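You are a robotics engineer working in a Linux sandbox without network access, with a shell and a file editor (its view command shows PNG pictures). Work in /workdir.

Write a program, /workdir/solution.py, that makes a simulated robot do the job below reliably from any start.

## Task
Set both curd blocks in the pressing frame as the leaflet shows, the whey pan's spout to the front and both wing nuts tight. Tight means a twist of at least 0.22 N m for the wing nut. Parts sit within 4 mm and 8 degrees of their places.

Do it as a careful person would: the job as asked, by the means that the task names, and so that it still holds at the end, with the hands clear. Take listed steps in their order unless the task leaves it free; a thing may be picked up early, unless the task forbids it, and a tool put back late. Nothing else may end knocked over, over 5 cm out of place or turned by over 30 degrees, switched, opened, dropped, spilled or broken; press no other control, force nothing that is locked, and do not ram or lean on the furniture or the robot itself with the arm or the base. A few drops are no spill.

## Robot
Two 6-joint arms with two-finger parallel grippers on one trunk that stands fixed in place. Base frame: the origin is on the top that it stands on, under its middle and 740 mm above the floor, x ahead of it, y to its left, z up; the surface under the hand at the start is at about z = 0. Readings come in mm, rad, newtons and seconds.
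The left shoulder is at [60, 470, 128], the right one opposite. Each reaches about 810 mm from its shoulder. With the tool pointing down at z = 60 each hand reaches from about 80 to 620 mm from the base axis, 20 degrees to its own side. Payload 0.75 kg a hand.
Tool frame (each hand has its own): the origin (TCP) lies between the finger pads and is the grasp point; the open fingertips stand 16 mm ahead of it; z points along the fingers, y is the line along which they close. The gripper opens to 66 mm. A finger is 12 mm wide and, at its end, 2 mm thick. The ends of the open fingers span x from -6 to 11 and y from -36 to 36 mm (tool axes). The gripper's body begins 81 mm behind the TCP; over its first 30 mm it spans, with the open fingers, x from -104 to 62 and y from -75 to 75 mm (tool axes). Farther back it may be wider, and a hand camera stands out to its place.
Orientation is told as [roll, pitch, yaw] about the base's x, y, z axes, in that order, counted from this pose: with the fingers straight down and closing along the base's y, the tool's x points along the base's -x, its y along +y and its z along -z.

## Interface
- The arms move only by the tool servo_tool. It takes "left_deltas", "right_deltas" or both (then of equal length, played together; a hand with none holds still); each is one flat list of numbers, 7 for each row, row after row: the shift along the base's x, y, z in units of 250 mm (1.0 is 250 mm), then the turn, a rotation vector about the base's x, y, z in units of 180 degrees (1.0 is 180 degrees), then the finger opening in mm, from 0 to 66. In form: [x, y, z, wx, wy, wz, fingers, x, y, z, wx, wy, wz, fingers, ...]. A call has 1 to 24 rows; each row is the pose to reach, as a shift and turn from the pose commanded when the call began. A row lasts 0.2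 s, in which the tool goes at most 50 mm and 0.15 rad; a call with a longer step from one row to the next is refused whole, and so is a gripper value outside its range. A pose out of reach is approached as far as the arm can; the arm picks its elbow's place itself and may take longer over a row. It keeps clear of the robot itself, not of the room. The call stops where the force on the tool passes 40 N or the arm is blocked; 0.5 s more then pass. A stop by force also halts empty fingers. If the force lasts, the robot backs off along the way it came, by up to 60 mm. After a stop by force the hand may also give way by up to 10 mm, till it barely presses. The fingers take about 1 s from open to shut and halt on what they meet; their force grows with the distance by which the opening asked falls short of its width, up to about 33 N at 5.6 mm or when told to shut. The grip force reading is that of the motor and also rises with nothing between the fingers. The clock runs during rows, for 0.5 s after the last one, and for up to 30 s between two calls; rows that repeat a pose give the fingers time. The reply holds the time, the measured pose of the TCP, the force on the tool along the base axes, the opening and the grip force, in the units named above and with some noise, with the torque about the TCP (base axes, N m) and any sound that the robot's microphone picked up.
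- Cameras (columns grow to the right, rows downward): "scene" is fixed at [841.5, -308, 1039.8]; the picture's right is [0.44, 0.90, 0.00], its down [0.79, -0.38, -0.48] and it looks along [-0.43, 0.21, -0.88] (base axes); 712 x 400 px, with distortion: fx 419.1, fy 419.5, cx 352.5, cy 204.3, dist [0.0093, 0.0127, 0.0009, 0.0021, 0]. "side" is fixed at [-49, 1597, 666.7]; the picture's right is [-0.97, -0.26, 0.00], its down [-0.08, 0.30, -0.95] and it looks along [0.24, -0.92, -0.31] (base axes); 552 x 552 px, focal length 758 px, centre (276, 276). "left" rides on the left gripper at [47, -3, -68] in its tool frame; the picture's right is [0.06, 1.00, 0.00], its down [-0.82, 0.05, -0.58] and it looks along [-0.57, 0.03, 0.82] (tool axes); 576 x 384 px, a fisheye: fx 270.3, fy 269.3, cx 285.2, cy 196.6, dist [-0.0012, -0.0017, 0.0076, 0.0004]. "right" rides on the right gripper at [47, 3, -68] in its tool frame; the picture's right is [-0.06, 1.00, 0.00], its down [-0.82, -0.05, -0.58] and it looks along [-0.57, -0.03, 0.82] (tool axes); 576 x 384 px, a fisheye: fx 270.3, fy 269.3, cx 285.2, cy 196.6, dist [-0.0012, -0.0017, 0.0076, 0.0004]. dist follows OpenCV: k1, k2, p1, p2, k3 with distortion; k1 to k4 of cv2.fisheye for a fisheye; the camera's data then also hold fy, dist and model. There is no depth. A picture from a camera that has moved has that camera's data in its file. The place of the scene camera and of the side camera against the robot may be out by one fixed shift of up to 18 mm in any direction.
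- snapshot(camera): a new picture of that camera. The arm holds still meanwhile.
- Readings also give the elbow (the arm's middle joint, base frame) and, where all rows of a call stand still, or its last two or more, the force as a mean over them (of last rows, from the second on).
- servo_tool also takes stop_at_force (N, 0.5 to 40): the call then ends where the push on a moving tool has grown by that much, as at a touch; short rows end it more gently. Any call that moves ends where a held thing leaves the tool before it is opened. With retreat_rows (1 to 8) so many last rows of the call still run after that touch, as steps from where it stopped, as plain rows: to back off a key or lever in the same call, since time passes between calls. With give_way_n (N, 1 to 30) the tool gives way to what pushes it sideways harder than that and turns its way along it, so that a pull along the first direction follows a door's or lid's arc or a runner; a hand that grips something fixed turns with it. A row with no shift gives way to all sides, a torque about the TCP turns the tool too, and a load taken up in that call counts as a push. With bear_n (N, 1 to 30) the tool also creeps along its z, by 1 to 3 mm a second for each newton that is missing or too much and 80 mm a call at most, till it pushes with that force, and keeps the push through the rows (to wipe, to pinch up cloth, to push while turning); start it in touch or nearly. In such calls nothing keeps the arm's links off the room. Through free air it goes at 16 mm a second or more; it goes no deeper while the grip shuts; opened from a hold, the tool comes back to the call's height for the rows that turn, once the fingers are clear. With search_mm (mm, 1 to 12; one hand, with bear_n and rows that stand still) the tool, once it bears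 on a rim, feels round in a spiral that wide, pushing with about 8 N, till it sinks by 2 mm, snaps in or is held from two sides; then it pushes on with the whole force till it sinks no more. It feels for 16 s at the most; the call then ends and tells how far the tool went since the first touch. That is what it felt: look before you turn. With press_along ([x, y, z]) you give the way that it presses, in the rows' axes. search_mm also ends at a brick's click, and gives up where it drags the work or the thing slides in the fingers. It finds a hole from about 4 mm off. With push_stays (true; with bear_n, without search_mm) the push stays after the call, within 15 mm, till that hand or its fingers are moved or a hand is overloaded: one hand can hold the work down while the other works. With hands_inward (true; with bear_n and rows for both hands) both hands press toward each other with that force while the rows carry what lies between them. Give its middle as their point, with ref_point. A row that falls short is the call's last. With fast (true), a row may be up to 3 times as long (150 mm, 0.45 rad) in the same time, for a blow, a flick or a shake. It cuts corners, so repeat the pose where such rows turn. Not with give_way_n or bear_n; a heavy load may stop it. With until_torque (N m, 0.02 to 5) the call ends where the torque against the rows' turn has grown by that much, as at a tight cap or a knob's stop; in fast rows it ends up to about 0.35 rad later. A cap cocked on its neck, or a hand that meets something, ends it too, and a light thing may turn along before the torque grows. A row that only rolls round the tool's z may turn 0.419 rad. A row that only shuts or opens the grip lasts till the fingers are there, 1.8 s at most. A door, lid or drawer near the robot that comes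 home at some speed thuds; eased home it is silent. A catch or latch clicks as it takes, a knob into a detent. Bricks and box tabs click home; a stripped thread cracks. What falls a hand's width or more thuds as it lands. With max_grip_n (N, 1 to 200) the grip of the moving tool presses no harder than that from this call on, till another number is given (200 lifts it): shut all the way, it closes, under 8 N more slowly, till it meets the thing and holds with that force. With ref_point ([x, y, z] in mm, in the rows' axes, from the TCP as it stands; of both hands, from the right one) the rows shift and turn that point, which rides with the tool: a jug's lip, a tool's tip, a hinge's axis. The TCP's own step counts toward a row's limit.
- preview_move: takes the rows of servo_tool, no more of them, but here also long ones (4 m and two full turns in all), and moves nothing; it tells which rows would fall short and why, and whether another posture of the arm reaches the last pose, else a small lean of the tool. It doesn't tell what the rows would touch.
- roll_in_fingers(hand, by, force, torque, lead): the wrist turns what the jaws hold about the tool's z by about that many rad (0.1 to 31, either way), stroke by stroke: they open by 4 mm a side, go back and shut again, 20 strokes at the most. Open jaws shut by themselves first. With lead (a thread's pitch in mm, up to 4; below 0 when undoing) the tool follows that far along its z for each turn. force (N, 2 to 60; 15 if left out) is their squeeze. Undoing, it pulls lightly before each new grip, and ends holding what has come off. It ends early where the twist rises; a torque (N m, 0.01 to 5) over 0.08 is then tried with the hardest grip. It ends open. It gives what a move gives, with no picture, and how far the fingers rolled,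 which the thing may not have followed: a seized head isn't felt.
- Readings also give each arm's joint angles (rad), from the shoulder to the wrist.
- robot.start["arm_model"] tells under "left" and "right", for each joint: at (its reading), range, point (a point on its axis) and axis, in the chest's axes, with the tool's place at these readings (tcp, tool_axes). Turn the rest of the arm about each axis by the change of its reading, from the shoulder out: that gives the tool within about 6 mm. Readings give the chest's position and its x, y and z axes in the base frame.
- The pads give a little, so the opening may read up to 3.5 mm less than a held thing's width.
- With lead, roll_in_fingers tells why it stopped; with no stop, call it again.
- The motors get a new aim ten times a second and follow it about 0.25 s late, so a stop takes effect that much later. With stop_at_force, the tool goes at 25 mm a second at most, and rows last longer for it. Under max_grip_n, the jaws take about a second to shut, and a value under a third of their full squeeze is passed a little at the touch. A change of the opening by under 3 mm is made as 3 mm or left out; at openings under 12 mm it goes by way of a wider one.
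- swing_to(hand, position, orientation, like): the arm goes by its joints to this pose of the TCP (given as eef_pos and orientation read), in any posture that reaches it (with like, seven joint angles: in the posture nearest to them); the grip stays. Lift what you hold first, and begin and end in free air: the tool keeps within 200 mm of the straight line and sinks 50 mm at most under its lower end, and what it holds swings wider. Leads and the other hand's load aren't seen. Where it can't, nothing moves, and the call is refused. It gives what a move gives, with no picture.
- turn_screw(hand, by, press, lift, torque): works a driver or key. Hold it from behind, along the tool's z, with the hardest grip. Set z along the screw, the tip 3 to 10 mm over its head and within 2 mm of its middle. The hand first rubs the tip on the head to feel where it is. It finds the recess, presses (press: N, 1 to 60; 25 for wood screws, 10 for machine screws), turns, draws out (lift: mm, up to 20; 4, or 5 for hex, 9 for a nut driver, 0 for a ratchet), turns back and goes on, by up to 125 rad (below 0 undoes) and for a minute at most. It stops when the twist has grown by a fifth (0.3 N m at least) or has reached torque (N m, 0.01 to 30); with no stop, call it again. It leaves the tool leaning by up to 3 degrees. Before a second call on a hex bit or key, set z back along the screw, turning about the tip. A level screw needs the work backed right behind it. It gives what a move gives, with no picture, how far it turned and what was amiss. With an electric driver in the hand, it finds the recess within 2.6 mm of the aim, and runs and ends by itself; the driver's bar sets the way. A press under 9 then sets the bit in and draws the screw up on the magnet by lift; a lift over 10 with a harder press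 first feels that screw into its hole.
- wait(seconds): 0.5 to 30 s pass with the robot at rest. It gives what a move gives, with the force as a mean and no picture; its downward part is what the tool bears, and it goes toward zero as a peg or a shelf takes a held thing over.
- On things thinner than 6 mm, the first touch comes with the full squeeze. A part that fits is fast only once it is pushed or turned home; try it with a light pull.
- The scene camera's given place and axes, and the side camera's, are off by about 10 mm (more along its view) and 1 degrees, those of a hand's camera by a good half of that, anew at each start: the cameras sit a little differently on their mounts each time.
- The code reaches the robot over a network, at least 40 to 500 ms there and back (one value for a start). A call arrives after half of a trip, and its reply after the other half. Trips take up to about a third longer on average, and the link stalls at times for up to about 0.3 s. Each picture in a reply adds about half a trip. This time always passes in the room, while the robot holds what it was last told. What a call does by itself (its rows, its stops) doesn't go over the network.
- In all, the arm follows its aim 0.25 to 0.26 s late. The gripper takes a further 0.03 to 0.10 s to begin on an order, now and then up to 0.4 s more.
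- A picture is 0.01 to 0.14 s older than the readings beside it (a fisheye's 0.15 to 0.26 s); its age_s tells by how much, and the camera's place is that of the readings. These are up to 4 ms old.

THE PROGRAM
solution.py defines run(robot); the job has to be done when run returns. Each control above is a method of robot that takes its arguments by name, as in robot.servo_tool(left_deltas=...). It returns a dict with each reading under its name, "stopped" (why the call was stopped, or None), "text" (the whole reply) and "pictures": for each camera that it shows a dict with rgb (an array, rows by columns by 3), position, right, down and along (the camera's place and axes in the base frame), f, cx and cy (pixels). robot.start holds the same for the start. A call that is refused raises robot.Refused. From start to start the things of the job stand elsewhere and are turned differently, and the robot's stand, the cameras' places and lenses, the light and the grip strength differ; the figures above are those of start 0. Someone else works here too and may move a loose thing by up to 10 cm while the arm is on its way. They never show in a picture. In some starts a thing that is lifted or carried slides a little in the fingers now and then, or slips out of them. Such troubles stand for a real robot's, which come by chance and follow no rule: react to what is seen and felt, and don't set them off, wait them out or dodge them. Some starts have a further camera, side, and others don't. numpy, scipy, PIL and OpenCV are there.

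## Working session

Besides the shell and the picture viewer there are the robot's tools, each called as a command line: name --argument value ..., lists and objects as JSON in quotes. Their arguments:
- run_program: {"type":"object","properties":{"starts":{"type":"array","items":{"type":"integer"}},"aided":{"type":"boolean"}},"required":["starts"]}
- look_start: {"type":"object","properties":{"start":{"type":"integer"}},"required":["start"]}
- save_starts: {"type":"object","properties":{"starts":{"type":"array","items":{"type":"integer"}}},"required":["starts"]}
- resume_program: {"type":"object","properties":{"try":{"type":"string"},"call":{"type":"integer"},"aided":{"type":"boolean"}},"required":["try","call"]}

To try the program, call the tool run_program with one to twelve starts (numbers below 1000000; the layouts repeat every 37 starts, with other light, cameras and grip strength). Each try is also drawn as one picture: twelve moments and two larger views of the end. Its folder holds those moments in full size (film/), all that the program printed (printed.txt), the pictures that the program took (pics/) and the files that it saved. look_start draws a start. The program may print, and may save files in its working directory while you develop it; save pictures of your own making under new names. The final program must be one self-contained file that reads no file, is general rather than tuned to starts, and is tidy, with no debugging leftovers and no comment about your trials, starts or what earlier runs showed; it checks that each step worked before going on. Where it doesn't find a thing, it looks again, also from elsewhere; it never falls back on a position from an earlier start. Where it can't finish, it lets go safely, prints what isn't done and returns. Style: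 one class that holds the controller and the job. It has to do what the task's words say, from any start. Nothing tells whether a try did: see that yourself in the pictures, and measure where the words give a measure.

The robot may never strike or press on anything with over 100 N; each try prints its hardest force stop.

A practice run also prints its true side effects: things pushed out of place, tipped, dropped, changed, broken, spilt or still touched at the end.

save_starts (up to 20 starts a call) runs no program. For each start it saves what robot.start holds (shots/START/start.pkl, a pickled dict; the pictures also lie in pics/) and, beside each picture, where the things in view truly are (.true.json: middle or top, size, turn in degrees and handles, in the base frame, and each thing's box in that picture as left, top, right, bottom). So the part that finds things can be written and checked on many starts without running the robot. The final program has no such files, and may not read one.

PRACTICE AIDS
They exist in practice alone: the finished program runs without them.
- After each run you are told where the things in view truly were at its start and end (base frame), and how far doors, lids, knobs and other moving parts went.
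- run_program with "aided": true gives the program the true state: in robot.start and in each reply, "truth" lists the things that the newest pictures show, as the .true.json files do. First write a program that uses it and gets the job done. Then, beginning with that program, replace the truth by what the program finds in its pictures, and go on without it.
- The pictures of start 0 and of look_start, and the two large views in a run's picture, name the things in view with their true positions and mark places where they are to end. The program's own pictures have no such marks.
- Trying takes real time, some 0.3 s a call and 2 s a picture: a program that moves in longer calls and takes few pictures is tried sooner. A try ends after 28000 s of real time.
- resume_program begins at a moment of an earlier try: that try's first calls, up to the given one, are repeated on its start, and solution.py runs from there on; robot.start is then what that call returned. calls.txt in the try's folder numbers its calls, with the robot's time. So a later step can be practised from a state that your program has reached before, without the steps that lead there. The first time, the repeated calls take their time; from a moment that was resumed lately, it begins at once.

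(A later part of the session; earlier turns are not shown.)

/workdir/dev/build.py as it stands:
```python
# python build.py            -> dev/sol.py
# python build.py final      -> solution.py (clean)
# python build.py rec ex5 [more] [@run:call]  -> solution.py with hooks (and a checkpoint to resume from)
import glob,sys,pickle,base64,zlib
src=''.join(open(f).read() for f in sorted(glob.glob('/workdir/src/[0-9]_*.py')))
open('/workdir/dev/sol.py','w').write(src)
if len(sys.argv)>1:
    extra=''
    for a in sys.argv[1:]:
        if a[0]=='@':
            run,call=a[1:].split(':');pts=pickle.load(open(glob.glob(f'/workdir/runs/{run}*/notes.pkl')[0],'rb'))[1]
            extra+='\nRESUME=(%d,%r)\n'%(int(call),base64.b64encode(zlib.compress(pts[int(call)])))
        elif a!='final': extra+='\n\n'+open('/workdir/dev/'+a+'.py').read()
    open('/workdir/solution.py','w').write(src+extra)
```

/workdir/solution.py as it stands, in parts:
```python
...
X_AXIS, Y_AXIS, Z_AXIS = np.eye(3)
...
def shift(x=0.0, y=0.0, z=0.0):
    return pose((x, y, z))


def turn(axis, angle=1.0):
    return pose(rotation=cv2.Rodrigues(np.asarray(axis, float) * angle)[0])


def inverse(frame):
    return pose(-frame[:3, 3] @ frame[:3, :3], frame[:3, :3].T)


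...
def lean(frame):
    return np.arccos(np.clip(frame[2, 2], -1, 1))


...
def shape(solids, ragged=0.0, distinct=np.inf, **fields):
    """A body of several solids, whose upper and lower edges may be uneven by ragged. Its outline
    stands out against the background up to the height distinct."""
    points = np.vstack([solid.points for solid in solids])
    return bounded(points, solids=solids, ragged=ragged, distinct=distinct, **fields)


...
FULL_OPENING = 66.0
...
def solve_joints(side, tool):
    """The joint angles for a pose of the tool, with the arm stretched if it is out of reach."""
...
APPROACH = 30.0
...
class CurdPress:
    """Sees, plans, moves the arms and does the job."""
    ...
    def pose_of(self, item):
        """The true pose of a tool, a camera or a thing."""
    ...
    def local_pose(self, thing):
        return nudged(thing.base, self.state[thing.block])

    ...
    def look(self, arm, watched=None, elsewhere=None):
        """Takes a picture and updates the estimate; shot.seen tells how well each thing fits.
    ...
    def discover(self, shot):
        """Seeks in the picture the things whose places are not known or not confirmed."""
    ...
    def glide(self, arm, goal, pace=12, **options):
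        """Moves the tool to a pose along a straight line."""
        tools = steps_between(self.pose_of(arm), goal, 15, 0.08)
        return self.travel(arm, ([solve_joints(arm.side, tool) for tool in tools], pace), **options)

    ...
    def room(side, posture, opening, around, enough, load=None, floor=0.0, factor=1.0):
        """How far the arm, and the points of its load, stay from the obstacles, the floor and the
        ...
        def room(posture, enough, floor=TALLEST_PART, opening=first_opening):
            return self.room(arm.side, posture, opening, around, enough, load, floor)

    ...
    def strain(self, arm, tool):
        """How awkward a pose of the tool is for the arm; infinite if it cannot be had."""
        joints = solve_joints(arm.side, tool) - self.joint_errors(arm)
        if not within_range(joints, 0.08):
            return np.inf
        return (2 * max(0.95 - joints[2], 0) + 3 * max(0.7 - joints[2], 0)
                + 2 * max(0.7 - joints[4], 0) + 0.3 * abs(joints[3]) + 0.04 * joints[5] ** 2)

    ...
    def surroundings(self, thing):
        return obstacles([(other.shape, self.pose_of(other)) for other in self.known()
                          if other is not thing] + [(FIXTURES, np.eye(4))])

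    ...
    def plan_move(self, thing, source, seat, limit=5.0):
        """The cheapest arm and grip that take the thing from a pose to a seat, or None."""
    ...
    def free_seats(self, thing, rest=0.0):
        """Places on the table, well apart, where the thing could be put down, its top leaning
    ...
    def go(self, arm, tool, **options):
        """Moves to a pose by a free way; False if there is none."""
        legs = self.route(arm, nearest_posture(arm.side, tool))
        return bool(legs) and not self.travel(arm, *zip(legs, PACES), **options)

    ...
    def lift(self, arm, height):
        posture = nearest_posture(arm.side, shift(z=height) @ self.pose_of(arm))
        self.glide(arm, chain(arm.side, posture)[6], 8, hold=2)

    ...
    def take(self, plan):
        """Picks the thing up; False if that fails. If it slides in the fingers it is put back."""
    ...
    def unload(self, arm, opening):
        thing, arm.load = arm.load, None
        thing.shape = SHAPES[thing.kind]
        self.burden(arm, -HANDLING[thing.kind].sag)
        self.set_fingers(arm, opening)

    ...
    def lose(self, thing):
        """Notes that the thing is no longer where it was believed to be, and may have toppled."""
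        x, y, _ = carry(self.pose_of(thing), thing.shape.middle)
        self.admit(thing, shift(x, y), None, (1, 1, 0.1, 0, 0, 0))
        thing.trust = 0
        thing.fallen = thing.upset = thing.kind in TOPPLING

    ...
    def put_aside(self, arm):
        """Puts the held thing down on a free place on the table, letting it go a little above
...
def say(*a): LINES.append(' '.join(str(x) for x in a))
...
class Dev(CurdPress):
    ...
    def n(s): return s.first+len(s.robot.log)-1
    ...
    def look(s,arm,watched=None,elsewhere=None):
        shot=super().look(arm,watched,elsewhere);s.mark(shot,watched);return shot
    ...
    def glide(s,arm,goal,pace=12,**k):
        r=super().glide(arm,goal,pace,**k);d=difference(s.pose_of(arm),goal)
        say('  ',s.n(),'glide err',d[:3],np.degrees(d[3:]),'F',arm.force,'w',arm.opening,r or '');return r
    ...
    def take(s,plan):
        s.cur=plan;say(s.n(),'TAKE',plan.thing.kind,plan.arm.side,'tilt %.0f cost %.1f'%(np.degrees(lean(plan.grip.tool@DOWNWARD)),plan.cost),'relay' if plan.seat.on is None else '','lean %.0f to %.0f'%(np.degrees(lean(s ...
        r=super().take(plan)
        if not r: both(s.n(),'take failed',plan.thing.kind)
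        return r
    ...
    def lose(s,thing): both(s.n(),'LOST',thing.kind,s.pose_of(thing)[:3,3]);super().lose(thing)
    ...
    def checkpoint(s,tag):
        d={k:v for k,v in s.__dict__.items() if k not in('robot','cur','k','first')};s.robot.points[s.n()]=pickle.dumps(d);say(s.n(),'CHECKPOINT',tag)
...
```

```bash
cd /workdir; cat src/6_skills.py src/8_job.py src/9_run.py
```

```text
    # ------------------------------------------------------------ taking and putting

    def go(self, arm, tool, **options):
        """Moves to a pose by a free way; False if there is none."""
        legs = self.route(arm, nearest_posture(arm.side, tool))
        return bool(legs) and not self.travel(arm, *zip(legs, PACES), **options)

    def park(self, arm):
        rest = self.outlook(arm, 0, 200, 0, tilt=0)
        if np.linalg.norm(difference(rest, self.pose_of(arm))[:3]) > 40:
            self.go(arm, rest)

    def approach(self, arm, goal, check, opening=None):
        """Moves to the pose that goal() gives, with a halt for check() before the way down,
        on which the fingers take up the opening."""
        planned = nearest_posture(arm.side, goal())
        legs = self.route(arm, planned, opening)
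        if not legs or self.travel(arm, *zip(legs[:2], PACES), hold=2) or not check():
            return False
        arm.fingers = opening or arm.fingers
        down = np.reshape(legs[2], (-1, 6)) + nearest_posture(arm.side, goal()) - planned
        return not self.travel(arm, (down, PACES[2]), hold=2)

    def lift(self, arm, height):
        posture = nearest_posture(arm.side, shift(z=height) @ self.pose_of(arm))
        self.glide(arm, chain(arm.side, posture)[6], 8, hold=2)

    def settle(self, arm, goal, sideways, upright, tries, eye=None, **options):
        """Brings the tool to the pose that goal() gives, with a look from eye's camera before
        each correction. Tells whether it has come within these bounds."""
        for attempt in range(tries + 1):
            if eye:
                self.look(eye, arm.load)
            error = difference(goal(), self.pose_of(arm))
            spin, reach = error[3:], np.zeros((1, 3))
            if arm.load:
                reach = (carry(self.pose_of(arm.load), SOLES[arm.load.kind])
                         - self.pose_of(arm)[:3, 3])
            miss = error[:3] + np.cross(spin, reach)
            if (np.hypot(miss[:, 0], miss[:, 1]).max() < sideways
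                    and np.abs(miss[:, 2]).max() < upright and np.linalg.norm(spin) < 0.03):
                return True
            if attempt == tries or self.glide(arm, goal(), 6, hold=2, **options):
                return False

    def draw_clear(self, arm):
        """Slides the gripped thing out from under whatever it would catch on as it rises."""
        tool, around, load = self.pose_of(arm), self.surroundings(arm.load), self.load_points(arm)

        def merit(way):
            gap = 8
            for step in [shift(*way / 2)] + [shift(*way, up) for up in range(5, 41, 5)]:
                posture = solve_joints(arm.side, step @ tool)
                gap = self.room(arm.side, posture, arm.opening, around, gap, load, floor=-50)
            return gap - 0.05 * np.linalg.norm(way)

        if merit(np.zeros(2)) < 2:
            ways = [length * np.array([np.cos(angle), np.sin(angle)])
                    for length in (10, 20, 30) for angle in np.arange(12) * np.pi / 6]
            way = max([np.zeros(2), *ways], key=merit)
            self.glide(arm, shift(*way) @ tool, 4, hold=2, touching=True)

    def grasp(self, plan):
        """Shuts the fingers on the thing; False if it is not as planned or the grip misses it."""
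        arm, thing, grip = plan.arm, plan.thing, plan.grip
        self.park(self.other(arm))
        thing.base = thing.base @ turn(Z_AXIS, plan.start)
        expected = self.pose_of(thing)

        def goal(height=APPROACH):
            return shift(z=height) @ self.pose_of(thing) @ grip.tool

        def as_planned(near=False):
            self.drift(thing, 2, 0.04)
            shot = self.look(arm)
            outline = shot.seen.get(id(thing))
            if self.support(shot, thing) < 0.55 and (near or outline and outline.share > 0.5):
                thing.trust = 0
            self.discover(shot)
            moved = difference(self.pose_of(thing), expected)
            room = self.room(arm.side, solve_joints(arm.side, goal(0)), grip.opening,
                             self.surroundings(thing), 1)
            return (thing.trust > 0 and room > -1 and np.linalg.norm(moved[:3]) < 14
                    and np.linalg.norm(moved[3:]) < 0.25)

        if not (self.approach(arm, goal, as_planned, grip.opening) and as_planned(near=True)):
            return False
        self.settle(arm, goal, 2, 6, 2)
        if not self.glide(arm, goal(1), 8, hold=2):
            self.settle(arm, lambda: goal(0), 1.2, 1.5, 3)
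            self.set_fingers(arm, 0, max_grip_n=HANDLING[thing.kind].force)
        if not max(grip.width - 5 - grip.give, 0.5 * grip.width) < arm.opening < grip.width + 3:
            self.set_fingers(arm, grip.opening)
            self.lift(arm, APPROACH)
            return False
        plan.origin = Record(on=thing.parent, place=self.local_pose(thing), play=8)
        self.hand_over(thing, arm)
        arm.load, arm.grip, arm.least_width, thing.fallen = thing, grip, 0.5 * arm.opening, False
        self.burden(arm, HANDLING[thing.kind].sag)
        self.loosen(thing, self.sway(thing))
        return True

    def drag(self, plan):
        """Slides the thing along the table by the plan's way; True if it has got there."""
        if not self.grasp(plan):
            return False
        self.glide(plan.arm, shift(*plan.way) @ self.pose_of(plan.arm), 6, hold=2, touching=True)
        return self.release(plan.arm, plan.seat)

    def take(self, plan):
        """Picks the thing up; False if that fails. If it slides in the fingers it is put back."""
        if not self.grasp(plan):
            return False
        arm, thing, grip, origin = plan.arm, plan.thing, plan.grip, plan.origin
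        if origin.on is None:
            self.draw_clear(arm)
        self.lift(arm, APPROACH)
        self.look(arm, thing)
        pads = carry(inverse(self.local_pose(thing)), PAD_MIDDLE) - carry(grip.tool, PAD_MIDDLE)
        if np.linalg.norm(pads) > 7:
            self.lift(arm, min(self.seat_pose(origin)[2, 3] - self.pose_of(thing)[2, 3], 0))
            self.release(arm, origin)
        return bool(arm.load)

    @staticmethod
    def burden(arm, sag):
        """Allows for a load that makes the shoulder sag by so much more, or less."""
        arm.leads[1:3] += sag * np.array([(-1, 0.4), (-0.4, 0.1)])
        arm.lead_doubt[1:3] += np.eye(2) * (0.25 * sag) ** 2

    def unload(self, arm, opening):
        thing, arm.load = arm.load, None
        thing.shape = SHAPES[thing.kind]
        self.burden(arm, -HANDLING[thing.kind].sag)
        self.set_fingers(arm, opening)

    def off_seat(self, thing, seat):
        """How far the thing is from its seat: sideways, and upward at its highest end."""
        frame = inverse(self.seat_pose(seat)) @ self.pose_of(thing)
        return np.hypot(frame[0, 3], frame[1, 3]), carry(frame, SOLES[thing.kind])[:, 2].max()

    def way_home(self, seat):
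        """The shift that would bring a seat on a loose part to its true place in the frame."""
        frame = self.pose_of(self.frame)
        x, y, _ = carry(inverse(frame), self.seat_pose(seat)[:3, 3])
        return frame[:3, :2] @ (-x, -wrapped(y, RING_Y))

    def target(self, seat, share):
        """The seat, shifted by up to a share of its play toward its true place in the frame."""
        if seat.on is None or seat.on is self.frame:
            return self.seat_pose(seat)
        way = self.way_home(seat)
        way = unit(way) * min(np.linalg.norm(way), share * seat.play)
        return shift(*way) @ self.seat_pose(seat)

    def viewpoints(self, arm, bar):
        """Poses of the tool from which its camera sees both ends of the held bar, best first."""
        bodies, number = self.bodies(arm), [id(thing) for thing in self.known()].index(id(bar))
        frame, views = self.pose_of(bar), []
        marks = carry(frame, np.array([(0, y, 18) for y in (-124, -100, -70, 70, 100, 124)]))
        bounds = carry(frame, np.array(list(itertools.product((-18, 18), (-144, 144), (-20, 18)))))
        for angle, distance, height, tilt in itertools.product(
                np.radians(np.arange(0, 360, 12)), (170, 200, 230, 260), (40, 80), (-0.1, 0.15)):
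            tool = (shift(*frame[:3, 3]) @ turn(Z_AXIS, angle) @ shift(-distance, 0, height)
                    @ turn(Y_AXIS, -tilt) @ DOWNWARD)
            cost = self.strain(arm, tool) + 2.5 * np.sin(angle) ** 4 + distance / 100
            camera = tool @ arm.mount
            eye = camera[:3, 3]
            if cost < np.inf and np.all(np.abs(unit(bounds - eye) @ camera[:3, :2]) < (0.72, 0.58)):
                fingers = [(FINGERS[side], tool @ shift(y=side * FULL_OPENING / 2))
                           for side in SIDES]
                hidden = (np.sum(cast(eye, unit(marks - eye), bodies)[1] != number)
                          + np.sum(cast(eye, unit(bounds - eye), fingers)[1] >= 0))
                views.append((cost + 0.5 * hidden, tool))
        return [tool for _, tool in sorted(views, key=lambda view: view[0])]

    def post_witness(self, holder):
        """Sets the other hand to watch the bar, which hides the studs from the camera of the
        hand that holds it. Gives the arm that is to look."""
        arm, bar = self.other(holder), holder.load
        arm.fingers, around = FULL_OPENING, obstacles(self.bodies(arm))
        for tool in self.viewpoints(arm, bar):
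            room = self.room(arm.side, solve_joints(arm.side, tool), FULL_OPENING, around, 30)
            if room >= 30 and self.go(arm, tool, hold=2):
                self.loosen(bar, np.r_[8 * self.local_pose(bar)[:3, 1], 0, 0, 0][:, None])
                return arm
        return holder

    def holding_pose(self, plan, height, share=0.25):
        """The pose of the tool that holds the thing so high over the place that it is offered to.
        A nut may lean a little for the arm to reach it."""
        seat, grip = plan.seat, inverse(self.local_pose(plan.thing))
        frame = (shift(*seat.play * plan.aside, height) @ self.target(seat, share)
                 @ turn(Z_AXIS, plan.end))
        return (reachable(plan.arm.side, frame, grip) if seat.threaded else frame) @ grip

    def in_reach(self, plan):
        tool = self.holding_pose(plan, plan.seat.rims[0])
        return within_range(solve_joints(plan.arm.side, tool) - self.joint_errors(plan.arm))

    def centre_mould(self, plan):
        """The fall of a curd may shift its mould. The follower, held in the mould's mouth,
        pushes it back to its place."""
        arm, seat = plan.arm, plan.seat
        for _ in range(3):
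            way = self.way_home(seat)
            if np.linalg.norm(way) < OFF_CENTRE:
                break
            home = shift(*way) @ self.holding_pose(plan, seat.drop + 4, 0)
            for tool in (shift(*unit(way) * seat.play) @ home, home):
                self.glide(arm, tool, 3, hold=2, touching=True)
            self.drift(seat.on, 1.5, 0)
            self.look(arm, plan.thing)

    def sinks_home(self, plan):
        """Lowers the held thing the rest of its way; False if something holds it up."""
        def goal():
            return self.holding_pose(plan, plan.seat.drop, 0.6)

        if plan.thing.kind == 'follower' and plan.seat.on:
            self.centre_mould(plan)
        if plan.seat.drop < plan.seat.rims[-1] - 6:
            self.settle(plan.arm, goal, 1.2, 1.5, 3, touching=True)
        return self.pose_of(plan.arm)[2, 3] - goal()[2, 3] < 5

    def jiggle(self, arm, tool):
        """Moves the tool to a pose, and to and fro across it in one direction after another."""
        spots = [shift(JIGGLE * np.cos(angle), JIGGLE * np.sin(angle)) @ tool
                 for angle in np.arange(7) * 6 * np.pi / 7]
        legs = [([solve_joints(arm.side, spot)], 2.5) for spot in (tool, *spots, tool)]
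        self.travel(arm, *legs, hold=2, touching=True)

    def pass_rim(self, plan, rim, eye):
        """Lines the held thing up over a rim and lowers it, in one place after another; True
        once it is past the rim, and after the last rim all the way down."""
        arm, thing, seat = plan.arm, plan.thing, plan.seat
        for aside in plan.aside + OFFERS:
            plan.aside = aside
            if not self.in_reach(plan):
                break
            self.glide(arm, self.holding_pose(plan, rim + 4.5), 6, hold=2,
                       touching=rim < seat.rims[0])
            self.settle(arm, lambda: self.holding_pose(plan, rim + 4), 0.45 * seat.play + 0.1,
                        2.5, 6, eye, touching=rim < seat.rims[0])
            for _ in range(2):
                if thing.kind == 'bar' and seat.on:
                    self.jiggle(arm, self.holding_pose(plan, rim - 3))
                self.glide(arm, self.holding_pose(plan, max(rim - 6, seat.drop)), 4, hold=2,
                           touching=True)
                self.look(eye, thing)
                if self.off_seat(thing, seat)[1] < max(rim - 2.5, seat.drop + 2.8, seat.play):
                    if rim > seat.rims[-1] or self.sinks_home(plan):
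                        return True
                    self.look(eye, thing)
        return False

    def put(self, plan):
        """Carries the held thing to its seat and lowers it into it; False if it does not go in."""
        arm, thing, seat = plan.arm, plan.thing, plan.seat

        def still_fits():
            self.loosen(thing, 0.5 * self.sway(thing))
            self.look(arm, thing)
            return self.in_reach(plan)

        plan.aside = np.zeros(2)
        if not self.approach(arm, lambda: self.holding_pose(plan, seat.rims[0] + 15), still_fits):
            return False
        eye = self.post_witness(arm) if thing.kind == 'bar' and seat.on else arm
        self.look(eye, thing)
        return all(self.pass_rim(plan, rim, eye) for rim in seat.rims)

    @staticmethod
    def suspect_fall(thing):
        thing.fallen = thing.upset = thing.kind in TOPPLING

    def lose(self, thing):
        """Notes that the thing is no longer where it was believed to be, and may have toppled."""
        x, y, _ = carry(self.pose_of(thing), thing.shape.middle)
        self.admit(thing, shift(x, y), None, (1, 1, 0.1, 0, 0, 0))
        self.suspect_fall(thing)
        thing.trust = 0

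    def rests_in(self, arm, thing, seat, left):
        """Looks whether the thing has dropped into the seat from the pose where it was left."""
        parent = seat.on and self.frame
        view = inverse(self.pose_of(parent))
        left, place = view @ left, view @ self.seat_pose(seat)
        yaw = wrapped(heading(left), thing.shape.period) if thing.shape.period else 0
        hidden = thing.kind == 'curd' and seat.on

        def suppose(frame):
            self.admit(thing, frame, parent, (0, 0, 0.4, 0.003, 0.003, 0))
            self.drift(thing, 1.5, 0.02)

        suppose(place if hidden else shift(*left[:2, 3], place[2, 3]) @ turn(Z_AXIS, yaw))
        thing.trust = 2
        if hidden and self.shows_curd(self.take_picture(arm), self.seat_pose(seat)):
            return True
        if hidden:
            suppose(left)
        shot = self.look(arm, thing, left)
        sideways, upward = self.off_seat(thing, seat)
        if (self.support(shot, thing, 0.45) > (0.25 if seat.on else 0.7)
                and sideways < seat.play + 2.5 and upward < 4 and not hidden):
            return True
        thing.trust = 2 * bool(seat.on and self.support(shot, thing) > 0.6)
        return False

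    def release(self, arm, seat):
        """Lets go over the seat, draws back and looks; True if the thing rests in the seat."""
        thing = arm.load
        self.unload(arm, arm.grip.opening)
        left = self.pose_of(thing)
        if thing.kind == 'curd' and seat.on:
            self.drift(seat.on, 1.5, 0)
        for height in (APPROACH + 10, 35):
            self.lift(arm, height)
            if self.rests_in(arm, thing, seat, left):
                return True
        if not thing.trust:
            self.lose(thing)
            self.discover(self.look(arm))
        return False

    def put_aside(self, arm):
        """Puts the held thing down on a free place on the table, letting it go a little above
        that if the fingertips are in the way."""
        self.park(self.other(arm))
        thing = arm.load
        grip = Record(tool=inverse(self.local_pose(thing)), opening=arm.grip.opening)
        around = self.surroundings(thing)
        rest = -max(lean(grip.tool @ DOWNWARD) - 1, 0) * (thing.kind in TOPPLING)
        for drop, seat in itertools.product(
                (0, 3, 8), itertools.islice(self.free_seats(thing, rest), 20)):
            seat.rims, seat.drop = [drop], drop
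            end = self.stance(arm, thing, seat.place, grip, (drop, drop + 15), around, 5)[1]
            if end is not None and self.put(Record(thing=thing, arm=arm, seat=seat, end=end)):
                self.release(arm, seat)
                return
        raise Stuck(f'there is no place to put the {thing.kind} down')

    # ------------------------------------------------------------ the job

    def look_around(self, arm, outlook):
        self.park(self.other(arm))
        arm.fingers = FULL_OPENING
        if self.go(arm, self.outlook(arm, *outlook), hold=2):
            if not arm.calibrated:
                arm.calibrated = self.calibrate_fingers(self.take_picture(arm))
            self.discover(self.look(arm))

    def search(self, things):
        """Looks for those of the things that are missing: near where they were, then all round,
        where they may also have been knocked over."""
        views = [(arm, outlook) for outlooks in (MORE_OUTLOOKS, OUTLOOKS) for arm in self.arms
                 for outlook in outlooks]
        for thing in things:
            if thing.trust == 0:
                views.sort(key=lambda view: np.linalg.norm(
                    carry(self.outlook(view[0], *view[1]), np.array([-90, 0, 270]))
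                    - self.pose_of(thing)[:3, 3]))
        for number, (arm, outlook) in enumerate(views[:2] + views):
            for thing in things:
                if thing.trust == 0 and number == 2:
                    self.suspect_fall(thing)
            if any(thing.trust < 1 for thing in things):
                self.look_around(arm, outlook)
        missing = [thing.kind for thing in things if thing.trust < 1 and thing is not self.leaflet]
        if missing:
            raise Stuck('not found: ' + ', '.join(missing))

    def survey(self):
        """Calibrates the hands and finds all things, first with one hand, then with the other."""
        left, right = self.arms
        for arm in self.arms:
            posture = solve_joints(arm.side, self.outlook(arm, *OUTLOOKS[0]))
            self.travel(arm, ([posture], PACES[1]), hold=2)
            arm.calibrated = self.calibrate_fingers(self.take_picture(arm))
        self.doubt[right.offset.start, right.offset.start] = 0
        for outlook in OUTLOOKS:
            self.look_around(right, outlook)
        self.loosen_waist(right)
        for outlook in OUTLOOKS[::-1]:
            self.look_around(left, outlook)
        self.search(self.things)
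        frame = self.frame
        frame.base = frame.base @ turn(Z_AXIS, np.pi * round(heading(frame.base) / np.pi))

    def move(self, plan):
        """Takes the thing to the plan's seat; True if it rests there."""
        arm, thing, seat = plan.arm, plan.thing, plan.seat
        try:
            if plan.way is not None:
                return self.drag(plan)
            if not self.take(plan):
                return (bool(thing.parent and seat.on)
                        and self.rests_in(arm, thing, seat, self.pose_of(thing)))
            for _ in range(3 if seat.threaded else 1):
                if seat.threaded:
                    tool = self.seat_pose(seat) @ inverse(self.local_pose(thing))
                    plan.end = solve_joints(arm.side, tool)[5] + STROKE_END
                if self.put(plan) and (not seat.threaded or self.catch_thread(plan)):
                    return self.release(arm, seat)
            self.put_aside(arm)
        except Slipped:
            if self.off_seat(thing, seat)[0] < seat.play + 3:
                return self.release(arm, seat)
            self.lose(thing)
            self.unload(arm, FULL_OPENING)
            self.lift(arm, APPROACH)
            self.discover(self.look(arm))
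        return False

    def next_move(self, things, seat):
        """Finds the things and plans a move toward the seat. Where there is none, they are sought
        anew, as they may have rolled on or been moved."""
        for _ in range(3):
            self.search(things)
            wanted = [thing for thing in things if thing.parent] or things
            plan = self.plan(wanted, seat) or self.plan_clearing(wanted, seat)
            if plan:
                return plan
            for thing in wanted:
                thing.trust *= thing.parent is not None
        raise Stuck(f'the {things[0].kind} cannot be reached')

    def install(self, kind, on, place):
        """Gets a part of this kind into its seat, a place in the axes of the thing it rests on."""
        handling = HANDLING[kind]
        seat = Record(on=on, place=place, rims=handling.rims, drop=handling.drop,
                      play=handling.play, threaded=kind == 'nut')
        loose = [thing for thing in self.things
                 if thing.kind == kind and not any(thing is done for done in self.installed)]
        for _ in range(20):
            plan = self.next_move(loose, seat)
            thing = plan.thing
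            thing.arm = plan.arm
            if not self.move(plan):
                thing.failures.append(plan)
                if len(thing.failures) > 1:
                    self.suspect_fall(thing)
            elif plan.seat is seat:
                self.installed.append(thing)
                return thing
            else:
                thing.failures = []
        raise Stuck(f'the {kind} does not go into its seat')

    def assemble(self):
        """The leaflet's steps, in its order. The first nut is gone over again at the end, as the
        second may have drawn the bar down."""
        pan = self.install('pan', self.frame, shift(z=20))
        guide = self.install('guide', pan, shift(z=4))
        moulds = [self.install('mould', guide, shift(y=y)) for y in (RING_Y, -RING_Y)]
        for mould in moulds:
            self.install('curd', mould, shift(z=4))
        followers = [self.install('follower', mould, shift(z=50)) for mould in moulds]
        springs = [self.install('spring', follower, shift(z=12)) for follower in followers]
        for spring in springs:
            self.install('pad', spring, shift(z=32))
        self.install('bar', self.frame, shift(z=SHOULDER_Z))
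        for side in SIDES:
            self.tighten(self.install('nut', self.frame, shift(0, side * STUD_Y, STUD_TOP - 3)))
        self.tighten(self.installed[-2])

    def stand_back(self, arm):
        """Puts down what the hand still holds, at worst on what is under it, and parks the arm."""
        if arm.load:
            with contextlib.suppress(Stuck, Slipped):
                self.put_aside(arm)
        if arm.load:
            with contextlib.suppress(Slipped):
                drop = shift(z=-self.pose_of(arm.load)[2, 3])
                self.glide(arm, drop @ self.pose_of(arm), 4, stop_at_force=15)
            self.unload(arm, FULL_OPENING)
        self.park(arm)

    def run(self):
        try:
            self.survey()
            self.assemble()
        except (Stuck, self.robot.Refused) as trouble:
            left = [thing.kind for thing in self.things[2:]
                    if not any(thing is done for done in self.installed)]
            print(f'Not done, as {trouble}. Not in place: {", ".join(left) or "nothing"}. '
                  f'Wing nuts not tight: {2 - sum(thing.tight for thing in self.things)}.')
        for arm in self.arms:
            with contextlib.suppress(self.robot.Refused):
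                self.stand_back(arm)


def run(robot):
    CurdPress(robot).run()
```

```bash
cd /workdir/dev; cat rec.py ex5.py ex16.py ex17.py; cat tr.sh ev.sh look.py edit.py
```

```text
import pickle, traceback
class Recorder:
    def __init__(s,robot): s.r=robot;s.start=robot.start;s.Refused=robot.Refused;s.log=[('start',{},robot.start)]
    def __getattr__(s,name):
        def call(**kw):
            rep=getattr(s.r,name)(**kw);s.log.append((name,kw,rep));return rep
        return call
    def save(s):
        for n,kw,rep in s.log:
            for c,p in list(rep.get('pictures',{}).items()):
                if 'rgb' in p: rep['pictures'][c]={**p,'rgb':cv2.imencode('.png',p['rgb'])[1]}
        pickle.dump(s.log,open('log.pkl','wb'))
import time as _time
np.set_printoptions(precision=1,suppress=True,linewidth=200)
LINES=[]
def say(*a): LINES.append(' '.join(str(x) for x in a))
NOTES=[]
def both(*a): say(*a)
def note(t): NOTES.append(t)
class Dev(CurdPress):
    k=0;first=0;cur=None
    def n(s): return s.first+len(s.robot.log)-1
    def survey(s):
        if not s.first: super().survey();both(s.n(),'frame',s.pose_of(s.frame)[:2,3],'%.0f'%np.degrees(heading(s.pose_of(s.frame))))
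    def look(s,arm,watched=None,elsewhere=None):
        shot=super().look(arm,watched,elsewhere);s.mark(shot,watched);return shot
    def mark(s,shot,watched):
        s.robot.notes[s.n()]=dict(state=s.state.copy(),poses=[(t.kind,s.pose_of(t)) for t in s.known()],cam=s.pose_of(shot.arm.camera),tool=s.pose_of(shot.arm),
            out=[(o.item.kind,o.support,s.linearise(shot,o)[0].astype(np.float32),o.found.astype(np.float32),o.normals.astype(np.float32),o.score.astype(np.float32)) for o in shot.seen.values()])
        txt='';w=watched or (s.cur and s.cur.thing)
        if w:
            txt='%s sup %.2f'%(w.kind,s.support(shot,w))
            if s.cur and s.cur.thing is w:
                T=inverse(s.seat_pose(s.cur.seat))@s.pose_of(w);txt+=' rel %s lean %.1f yaw %.1f'%(T[:3,3],np.degrees(lean(T)),np.degrees(wrapped(heading(T),np.pi)))
                if s.cur.arm.load: d=difference(s.local_pose(w),inverse(s.cur.arm.grip.tool));txt+=' inhand %s %s'%(-d[:3],-np.degrees(d[3:]))
        tr=[t for t in s.robot.log[-1][2].get('truth',()) if w and w.kind=='bar' and t['name']=='pressing bar']
        if tr:
            c0=s.pose_of(s.frame)[:2,3];c0=np.array([220,-90])+50*np.round((c0-(220,-90))/50);txt='ERR %s '%((inverse(s.pose_of(s.frame))@s.pose_of(w))[:3,3]+(0,0,9)-(np.array(tr[0]['centre'])-(*c0,0)))+txt
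        say('  ',s.n(),'look',shot.arm.side[0],txt,'|',' '.join('%s%.0f'%(o.item.kind[:2],o.support*100) for o in shot.seen.values()))
    def try_patch(s,shot,thing,spots):
        old=None if thing.base is None else s.pose_of(thing)[:3,3];r=super().try_patch(shot,thing,spots)
        if r and old is not None: (both if s.cur else say)(s.n(),'refound',thing.kind,old,'->',s.pose_of(thing)[:3,3],'lean %.0f'%np.degrees(lean(s.pose_of(thing))))
        return r
    def glide(s,arm,goal,pace=12,**k):
        r=super().glide(arm,goal,pace,**k);d=difference(s.pose_of(arm),goal)
        say('  ',s.n(),'glide err',d[:3],np.degrees(d[3:]),'F',arm.force,'w',arm.opening,r or '');return r
    def roll(s,arm,angle,opening,*a,**k):
        r=super().roll(arm,angle,opening,*a,**k)
        say('  ',s.n(),'roll q6 %.3f'%arm.joints[5],a,'tool',(inverse(s.pose_of(s.frame))@s.pose_of(arm))[:3,3],'F',arm.force,'T %.2f %.2f %.2f'%tuple(arm.torque),'w',arm.opening,r);return r
    def take_readings(s,rep):
        super().take_readings(rep)
        ex=[l for l in rep.get('text','').split('\n') if not l.startswith(('left_','right_','chest','clock','left joints allow','right joints allow','stops so far'))]
        if ex: (say if 'torque grew' in str(ex) else both)(s.n(),'TEXT',' / '.join(ex)[:330])
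    def set_fingers(s,arm,opening,**k):
        r=super().set_fingers(arm,opening,**k);say('  ',s.n(),'fingers',opening,'->',arm.opening,'F',arm.force);return r
    def take(s,plan):
        s.cur=plan;say(s.n(),'TAKE',plan.thing.kind,plan.arm.side,'tilt %.0f cost %.1f'%(np.degrees(lean(plan.grip.tool@DOWNWARD)),plan.cost),'relay' if plan.seat.on is None else '','lean %.0f to %.0f'%(np.degrees(lean(s.pose_of(plan.thing))),np.degrees(lean(plan.seat.place))),s.pose_of(plan.thing)[:3,3])
        r=super().take(plan)
        if not r: both(s.n(),'take failed',plan.thing.kind)
        return r
    def put(s,plan):
        s.cur=plan;say(s.n(),'PUT',(plan.arm.leads[1:3]*1e3).ravel());r=super().put(plan)
        if not r: both(s.n(),'put failed',plan.thing.kind)
        return r
    def release(s,arm,seat):
        k=arm.load.kind;r=super().release(arm,seat)
        if not r: both(s.n(),'not seated',k)
        return r
    def catch_thread(s,plan):
        r=super().catch_thread(plan)
        if not r: both(s.n(),'not caught')
        return r
    def stroke(s,arm,step):
        r=super().stroke(arm,step)
        if r: both(s.n(),'tight',arm.side,'gap %.1f'%(s.local_pose(s.nut)[2,3]-BAR_TOP))
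        return r
    def shows_curd(s,shot,seat):
        r=super().shows_curd(shot,seat);shot.seen={};say('  ',s.n(),'shows curd',r);return r
    def lose(s,thing): both(s.n(),'LOST',thing.kind,s.pose_of(thing)[:3,3]);super().lose(thing)
    def install(s,kind,*a,**k):
        s.k+=1
        if s.k<=len(s.installed): return s.installed[s.k-1]
        s.checkpoint(kind);return super().install(kind,*a,**k)
    def tighten(s,nut):
        if nut.tight and not all(t.tight for t in s.things if t.kind=='nut'): return
        s.checkpoint('tighten');s.nut=nut;s.cur=Record(thing=nut,arm=nut.arm,seat=Record(on=s.frame,place=shift(0,np.sign(nut.base[1,3])*STUD_Y,STUD_TOP-3)));return super().tighten(nut)
    def sinks_home(s,plan):
        r=super().sinks_home(plan)
        if not r: both(s.n(),'held up',plan.thing.kind)
        return r
    def checkpoint(s,tag):
        d={k:v for k,v in s.__dict__.items() if k not in('robot','cur','k','first')};s.robot.points[s.n()]=pickle.dumps(d);say(s.n(),'CHECKPOINT',tag)
RESUME=None
def make(r):
    if RESUME is None: return Dev(r)
    import base64,zlib
    c=Dev.__new__(Dev);c.__dict__.update(pickle.loads(zlib.decompress(base64.b64decode(RESUME[1]))));c.robot=r;c.first=RESUME[0]
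    for t in c.things: t.shape=SHAPES[t.kind];t.tight=bool(getattr(t,'tight',0))
    if 'upgrade' in globals(): upgrade(c)
    return c
def run(robot):
    r=Recorder(robot);r.notes={};r.points={};c=make(r);t0=_time.process_time()
    try: c.run()
    except Exception: print(traceback.format_exc()[-400:]);say(traceback.format_exc())
    c.checkpoint('end');print('calls',c.n(),'cpu %.0f'%(_time.process_time()-t0),len(c.installed),sum(t.tight for t in c.things))
    open('trace.txt','w').write('\n'.join(LINES));pickle.dump((r.notes,r.points),open('notes.pkl','wb'));r.save()
_drag=CurdPress.drag
def _say_drag(s,plan):
    s.cur=plan;say(s.n(),'DRAG',plan.arm.side,plan.way,'at',plan.grip.tool[:3,3],'cost %.1f'%plan.cost);r=_drag(s,plan);say(s.n(),'dragged',r,s.pose_of(plan.thing)[:3,3]);return r
Dev.drag=_say_drag
# drops parts on their way, as a test of the recoveries
DROP_P=0.6
class Dev(Dev):
    armed=False
    def put(s,plan):
        t=plan.thing
        if not hasattr(s,'rng'): s.rng=np.random.default_rng(int(abs(s.pose_of(s.frame)[:2,3]).sum()*1e3)%99991)
        if not hasattr(t,'drawn'):
            t.drawn=True;s.armed=s.rng.random()<DROP_P*(0.4 if t.kind in('pan','guide','bar') else 1)
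        return super().put(plan)
    def command(s,arm,aims,opening,**k):
        if not(s.armed and arm.load and opening==0 and len(aims)>8): return super().command(arm,aims,opening,**k)
        s.armed=False;V=inverse(s.pose_of(s.frame));ok=[]
        for i,a in enumerate(aims[:-3]):
            x,y,z=carry(V,aims[min(i+1,len(aims)-1)][:3,3])
            if max(abs(x)-60,abs(y)-135)<30 and i>3: break
            ok.append(i)
        i=ok[int(s.rng.integers(min(3,len(ok)-1),len(ok)))]
        j=max(i-18,0)
        if j: super().command(arm,aims[:j],opening,**k)
        rows=[np.r_[difference(a,arm.aim)/ROW_UNITS,0 if j+n<i else min(arm.opening+14,66)] for n,a in enumerate(aims[j:i+4])]
        s.take_readings(s.robot.servo_tool(**{arm.side+'_deltas':np.concatenate(rows).tolist()}));arm.aim=aims[j:i+4][-1];arm.fingers=min(arm.opening,66)
        say(s.n(),'DROP',arm.load.kind,s.pose_of(arm.load)[:3,3]);raise Slipped
    def shading(s,shot,frame,a,b):
        r=super().shading(shot,frame,a,b)
        if a[0]>0: say('  ',s.n(),'mouth end',a[1],'lean %.0f'%np.degrees(lean(frame)),'%.2f'%r)
        return r
# lays the bar close behind the frame first
class Dev(Dev):
    def assemble(s):
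        rng=np.random.default_rng(int(abs(s.pose_of(s.frame)[:2,3]).sum()*1e3)%99991);bar=[t for t in s.things if t.kind=='bar'][0]
        for _ in range(30):
            place=s.pose_of(s.frame)@shift(78+rng.uniform(9,17),rng.uniform(-70,70))
            if clearance(carry(place,SKINS['bar']),s.surroundings(bar),8)<7: continue
            plan=s.plan_move(bar,s.pose_of(bar),Record(on=None,place=place,rims=[0],drop=0,play=3,threaded=False),8)
            if plan and s.move(plan): say(s.n(),'BAR LAID',(inverse(s.pose_of(s.frame))@s.pose_of(bar))[:3,3]);break
        super().assemble()
#!/bin/bash
# tr.sh run_start from to [width]
awk -v a=$2 -v b=$3 '{n=$1+0} n>=a&&n<=b' /workdir/runs/${1/_/_start}/trace.txt | sed 's/stops so far: [^/]*//; s/  */ /g; s/\[ /[/g; s/ \]/]/g' | grep -v 'TEXT *$' | cut -c1-${4:-150}
#!/bin/bash
# ev.sh run_start : events from each drop to the next checkpoint
awk '/DROP/{on=1} /CHECKPOINT/{if(on)print $1,"OK";on=0} on' /workdir/runs/${1/_/_start}/trace.txt | grep -v "look\|glide\|fingers\|roll q6\|PUT\|shows curd\|heard: thud$" | sed 's/stops so far: [^/]*//; s/  */ /g; s/\[ /[/g; s/ \]/]/g; s/\(-\?[0-9]\+\)\.[0-9]*\( \|\]\)/\1\2/g; s/; the commanded.*//' | grep -v 'TEXT *$\|torque grew' | cut -c1-${2:-100}
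# python look.py run n1 n2 ... [s=scale] [crop=x0,y0,x1,y1] : draws the fits of these looks
from viz import *
import sys,glob
opt=dict(a.split('=') for a in sys.argv[2:] if '=' in a);sc=float(opt.get('s',1));ims=[]
for a in [a for a in sys.argv[1:] if '=' not in a]:
    if '_' in a:
        run='/workdir/runs/'+a.replace('_','_start');log=pickle.load(open(run+'/log.pkl','rb'));notes,pts=pickle.load(open(run+'/notes.pkl','rb'));first=max(pts)-(len(log)-1);continue
    n=int(a)
    while log[n-first][0]!='snapshot': n-=1
    name,kw,rep=log[n-first];im=unpack(rep)['pictures'][kw['camera']]['rgb']
    if sc!=1: im=cv2.resize(im,None,fx=sc,fy=sc,interpolation=cv2.INTER_CUBIC)
    if n in notes and 'raw' not in opt:
        for kind,sup,px,found,nor,score in notes[n]['out']:
            for u,w,d in zip(px,score,((px-found)*nor).sum(1)): cv2.circle(im,tuple(int(x) for x in((u+.5)*sc-.5)*8),6,(255,0,0) if w<.25 else (0,255,0) if abs(d)<1 else (255,0,255),-1,cv2.LINE_AA,3)
    im=np.ascontiguousarray(im[::-1,::-1])
    if 'crop' in opt: x0,y0,x1,y1=(int(int(v)*sc) for v in opt['crop'].split(','));im=np.ascontiguousarray(im[y0:y1,x0:x1])
    cv2.putText(im,str(n),(5,18),0,.6,(255,255,0),2);ims.append(im)
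save('look',tile(ims,int(opt.get('cols',2 if len(ims)>1 else 1))))
def sub(f,a,b,n=1):
    f=f if f.startswith('/') else '/workdir/src/'+f+('' if f.endswith('.py') else '.py')
    s=open(f).read();assert s.count(a)>=1,(f,a);open(f,'w').write(s.replace(a,b) if n==0 else s.replace(a,b,n))
```

```bash
cd /workdir/dev; cat > ex18.py <<'EOF'
# tips chosen parts over on a free place before they are installed, as a test of the recoveries
class Dev(Dev):
    def install(s,kind,*a,**k):
        if not hasattr(s,'tipped'): s.tipped=set();s.rng=np.random.default_rng(int(abs(s.pose_of(s.frame)[:2,3]).sum()*1e3)%99991)
        if kind in ('nut','follower') and kind not in s.tipped:
            s.tipped.add(kind)
            thing=[t for t in s.things if t.kind==kind][int(s.rng.integers(2))]
            for stop in itertools.islice(s.free_seats(thing),int(s.rng.integers(4)),12):
                plan=s.plan_move(thing,s.pose_of(thing),stop)
                if not plan: continue
                try:
                    if not s.take(plan): break
                    arm=plan.arm;grip=inverse(s.local_pose(thing));around=s.surroundings(thing);done=False
                    for tilt in (1.5,1.3,1.1):
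                      for yaw in s.rng.permutation(24)*np.pi/12:
                       for spin in np.arange(0,2*np.pi-.01,thing.shape.period or np.pi/4):
                        fr=shift(*stop.place[:2,3],75)@turn(Z_AXIS,yaw)@turn(Y_AXIS,tilt)@turn(Z_AXIS,spin)
                        tool=fr@grip
                        if not done and s.strain(arm,tool)<2 and s.room(arm.side,solve_joints(arm.side,tool),60,around,12)>=12 and s.go(arm,tool,hold=2):
                            done=True
                    if done:
                        for h in (35,20,0):
                            t2=shift(z=-h)@s.pose_of(arm)
                            if s.strain(arm,t2)<3 and s.room(arm.side,solve_joints(arm.side,t2),60,around,6)>=6: s.glide(arm,t2,8,hold=2);break
                        say(s.n(),'DROP',kind,s.pose_of(thing)[:3,3],'lean %.0f'%np.degrees(lean(s.pose_of(thing))))
                        s.lose(thing);s.unload(arm,FULL_OPENING);s.lift(arm,APPROACH);s.discover(s.look(arm))
                    else: say(s.n(),'no tip pose');s.put_aside(arm)
                except Slipped:
                    s.lose(thing);s.unload(arm,FULL_OPENING);s.lift(arm,APPROACH)
                break
        s.k+=1
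        return CurdPress.install(s,kind,*a,**k) if kind not in('nut','follower') else (CurdPress.install(s,kind,*a,**k),s.checkpoint(kind))[0]
EOF
python build.py rec ex5 ex17 ex18; python -c "import ast;ast.parse(open('/workdir/solution.py').read())"
```

```text
(no output)
```

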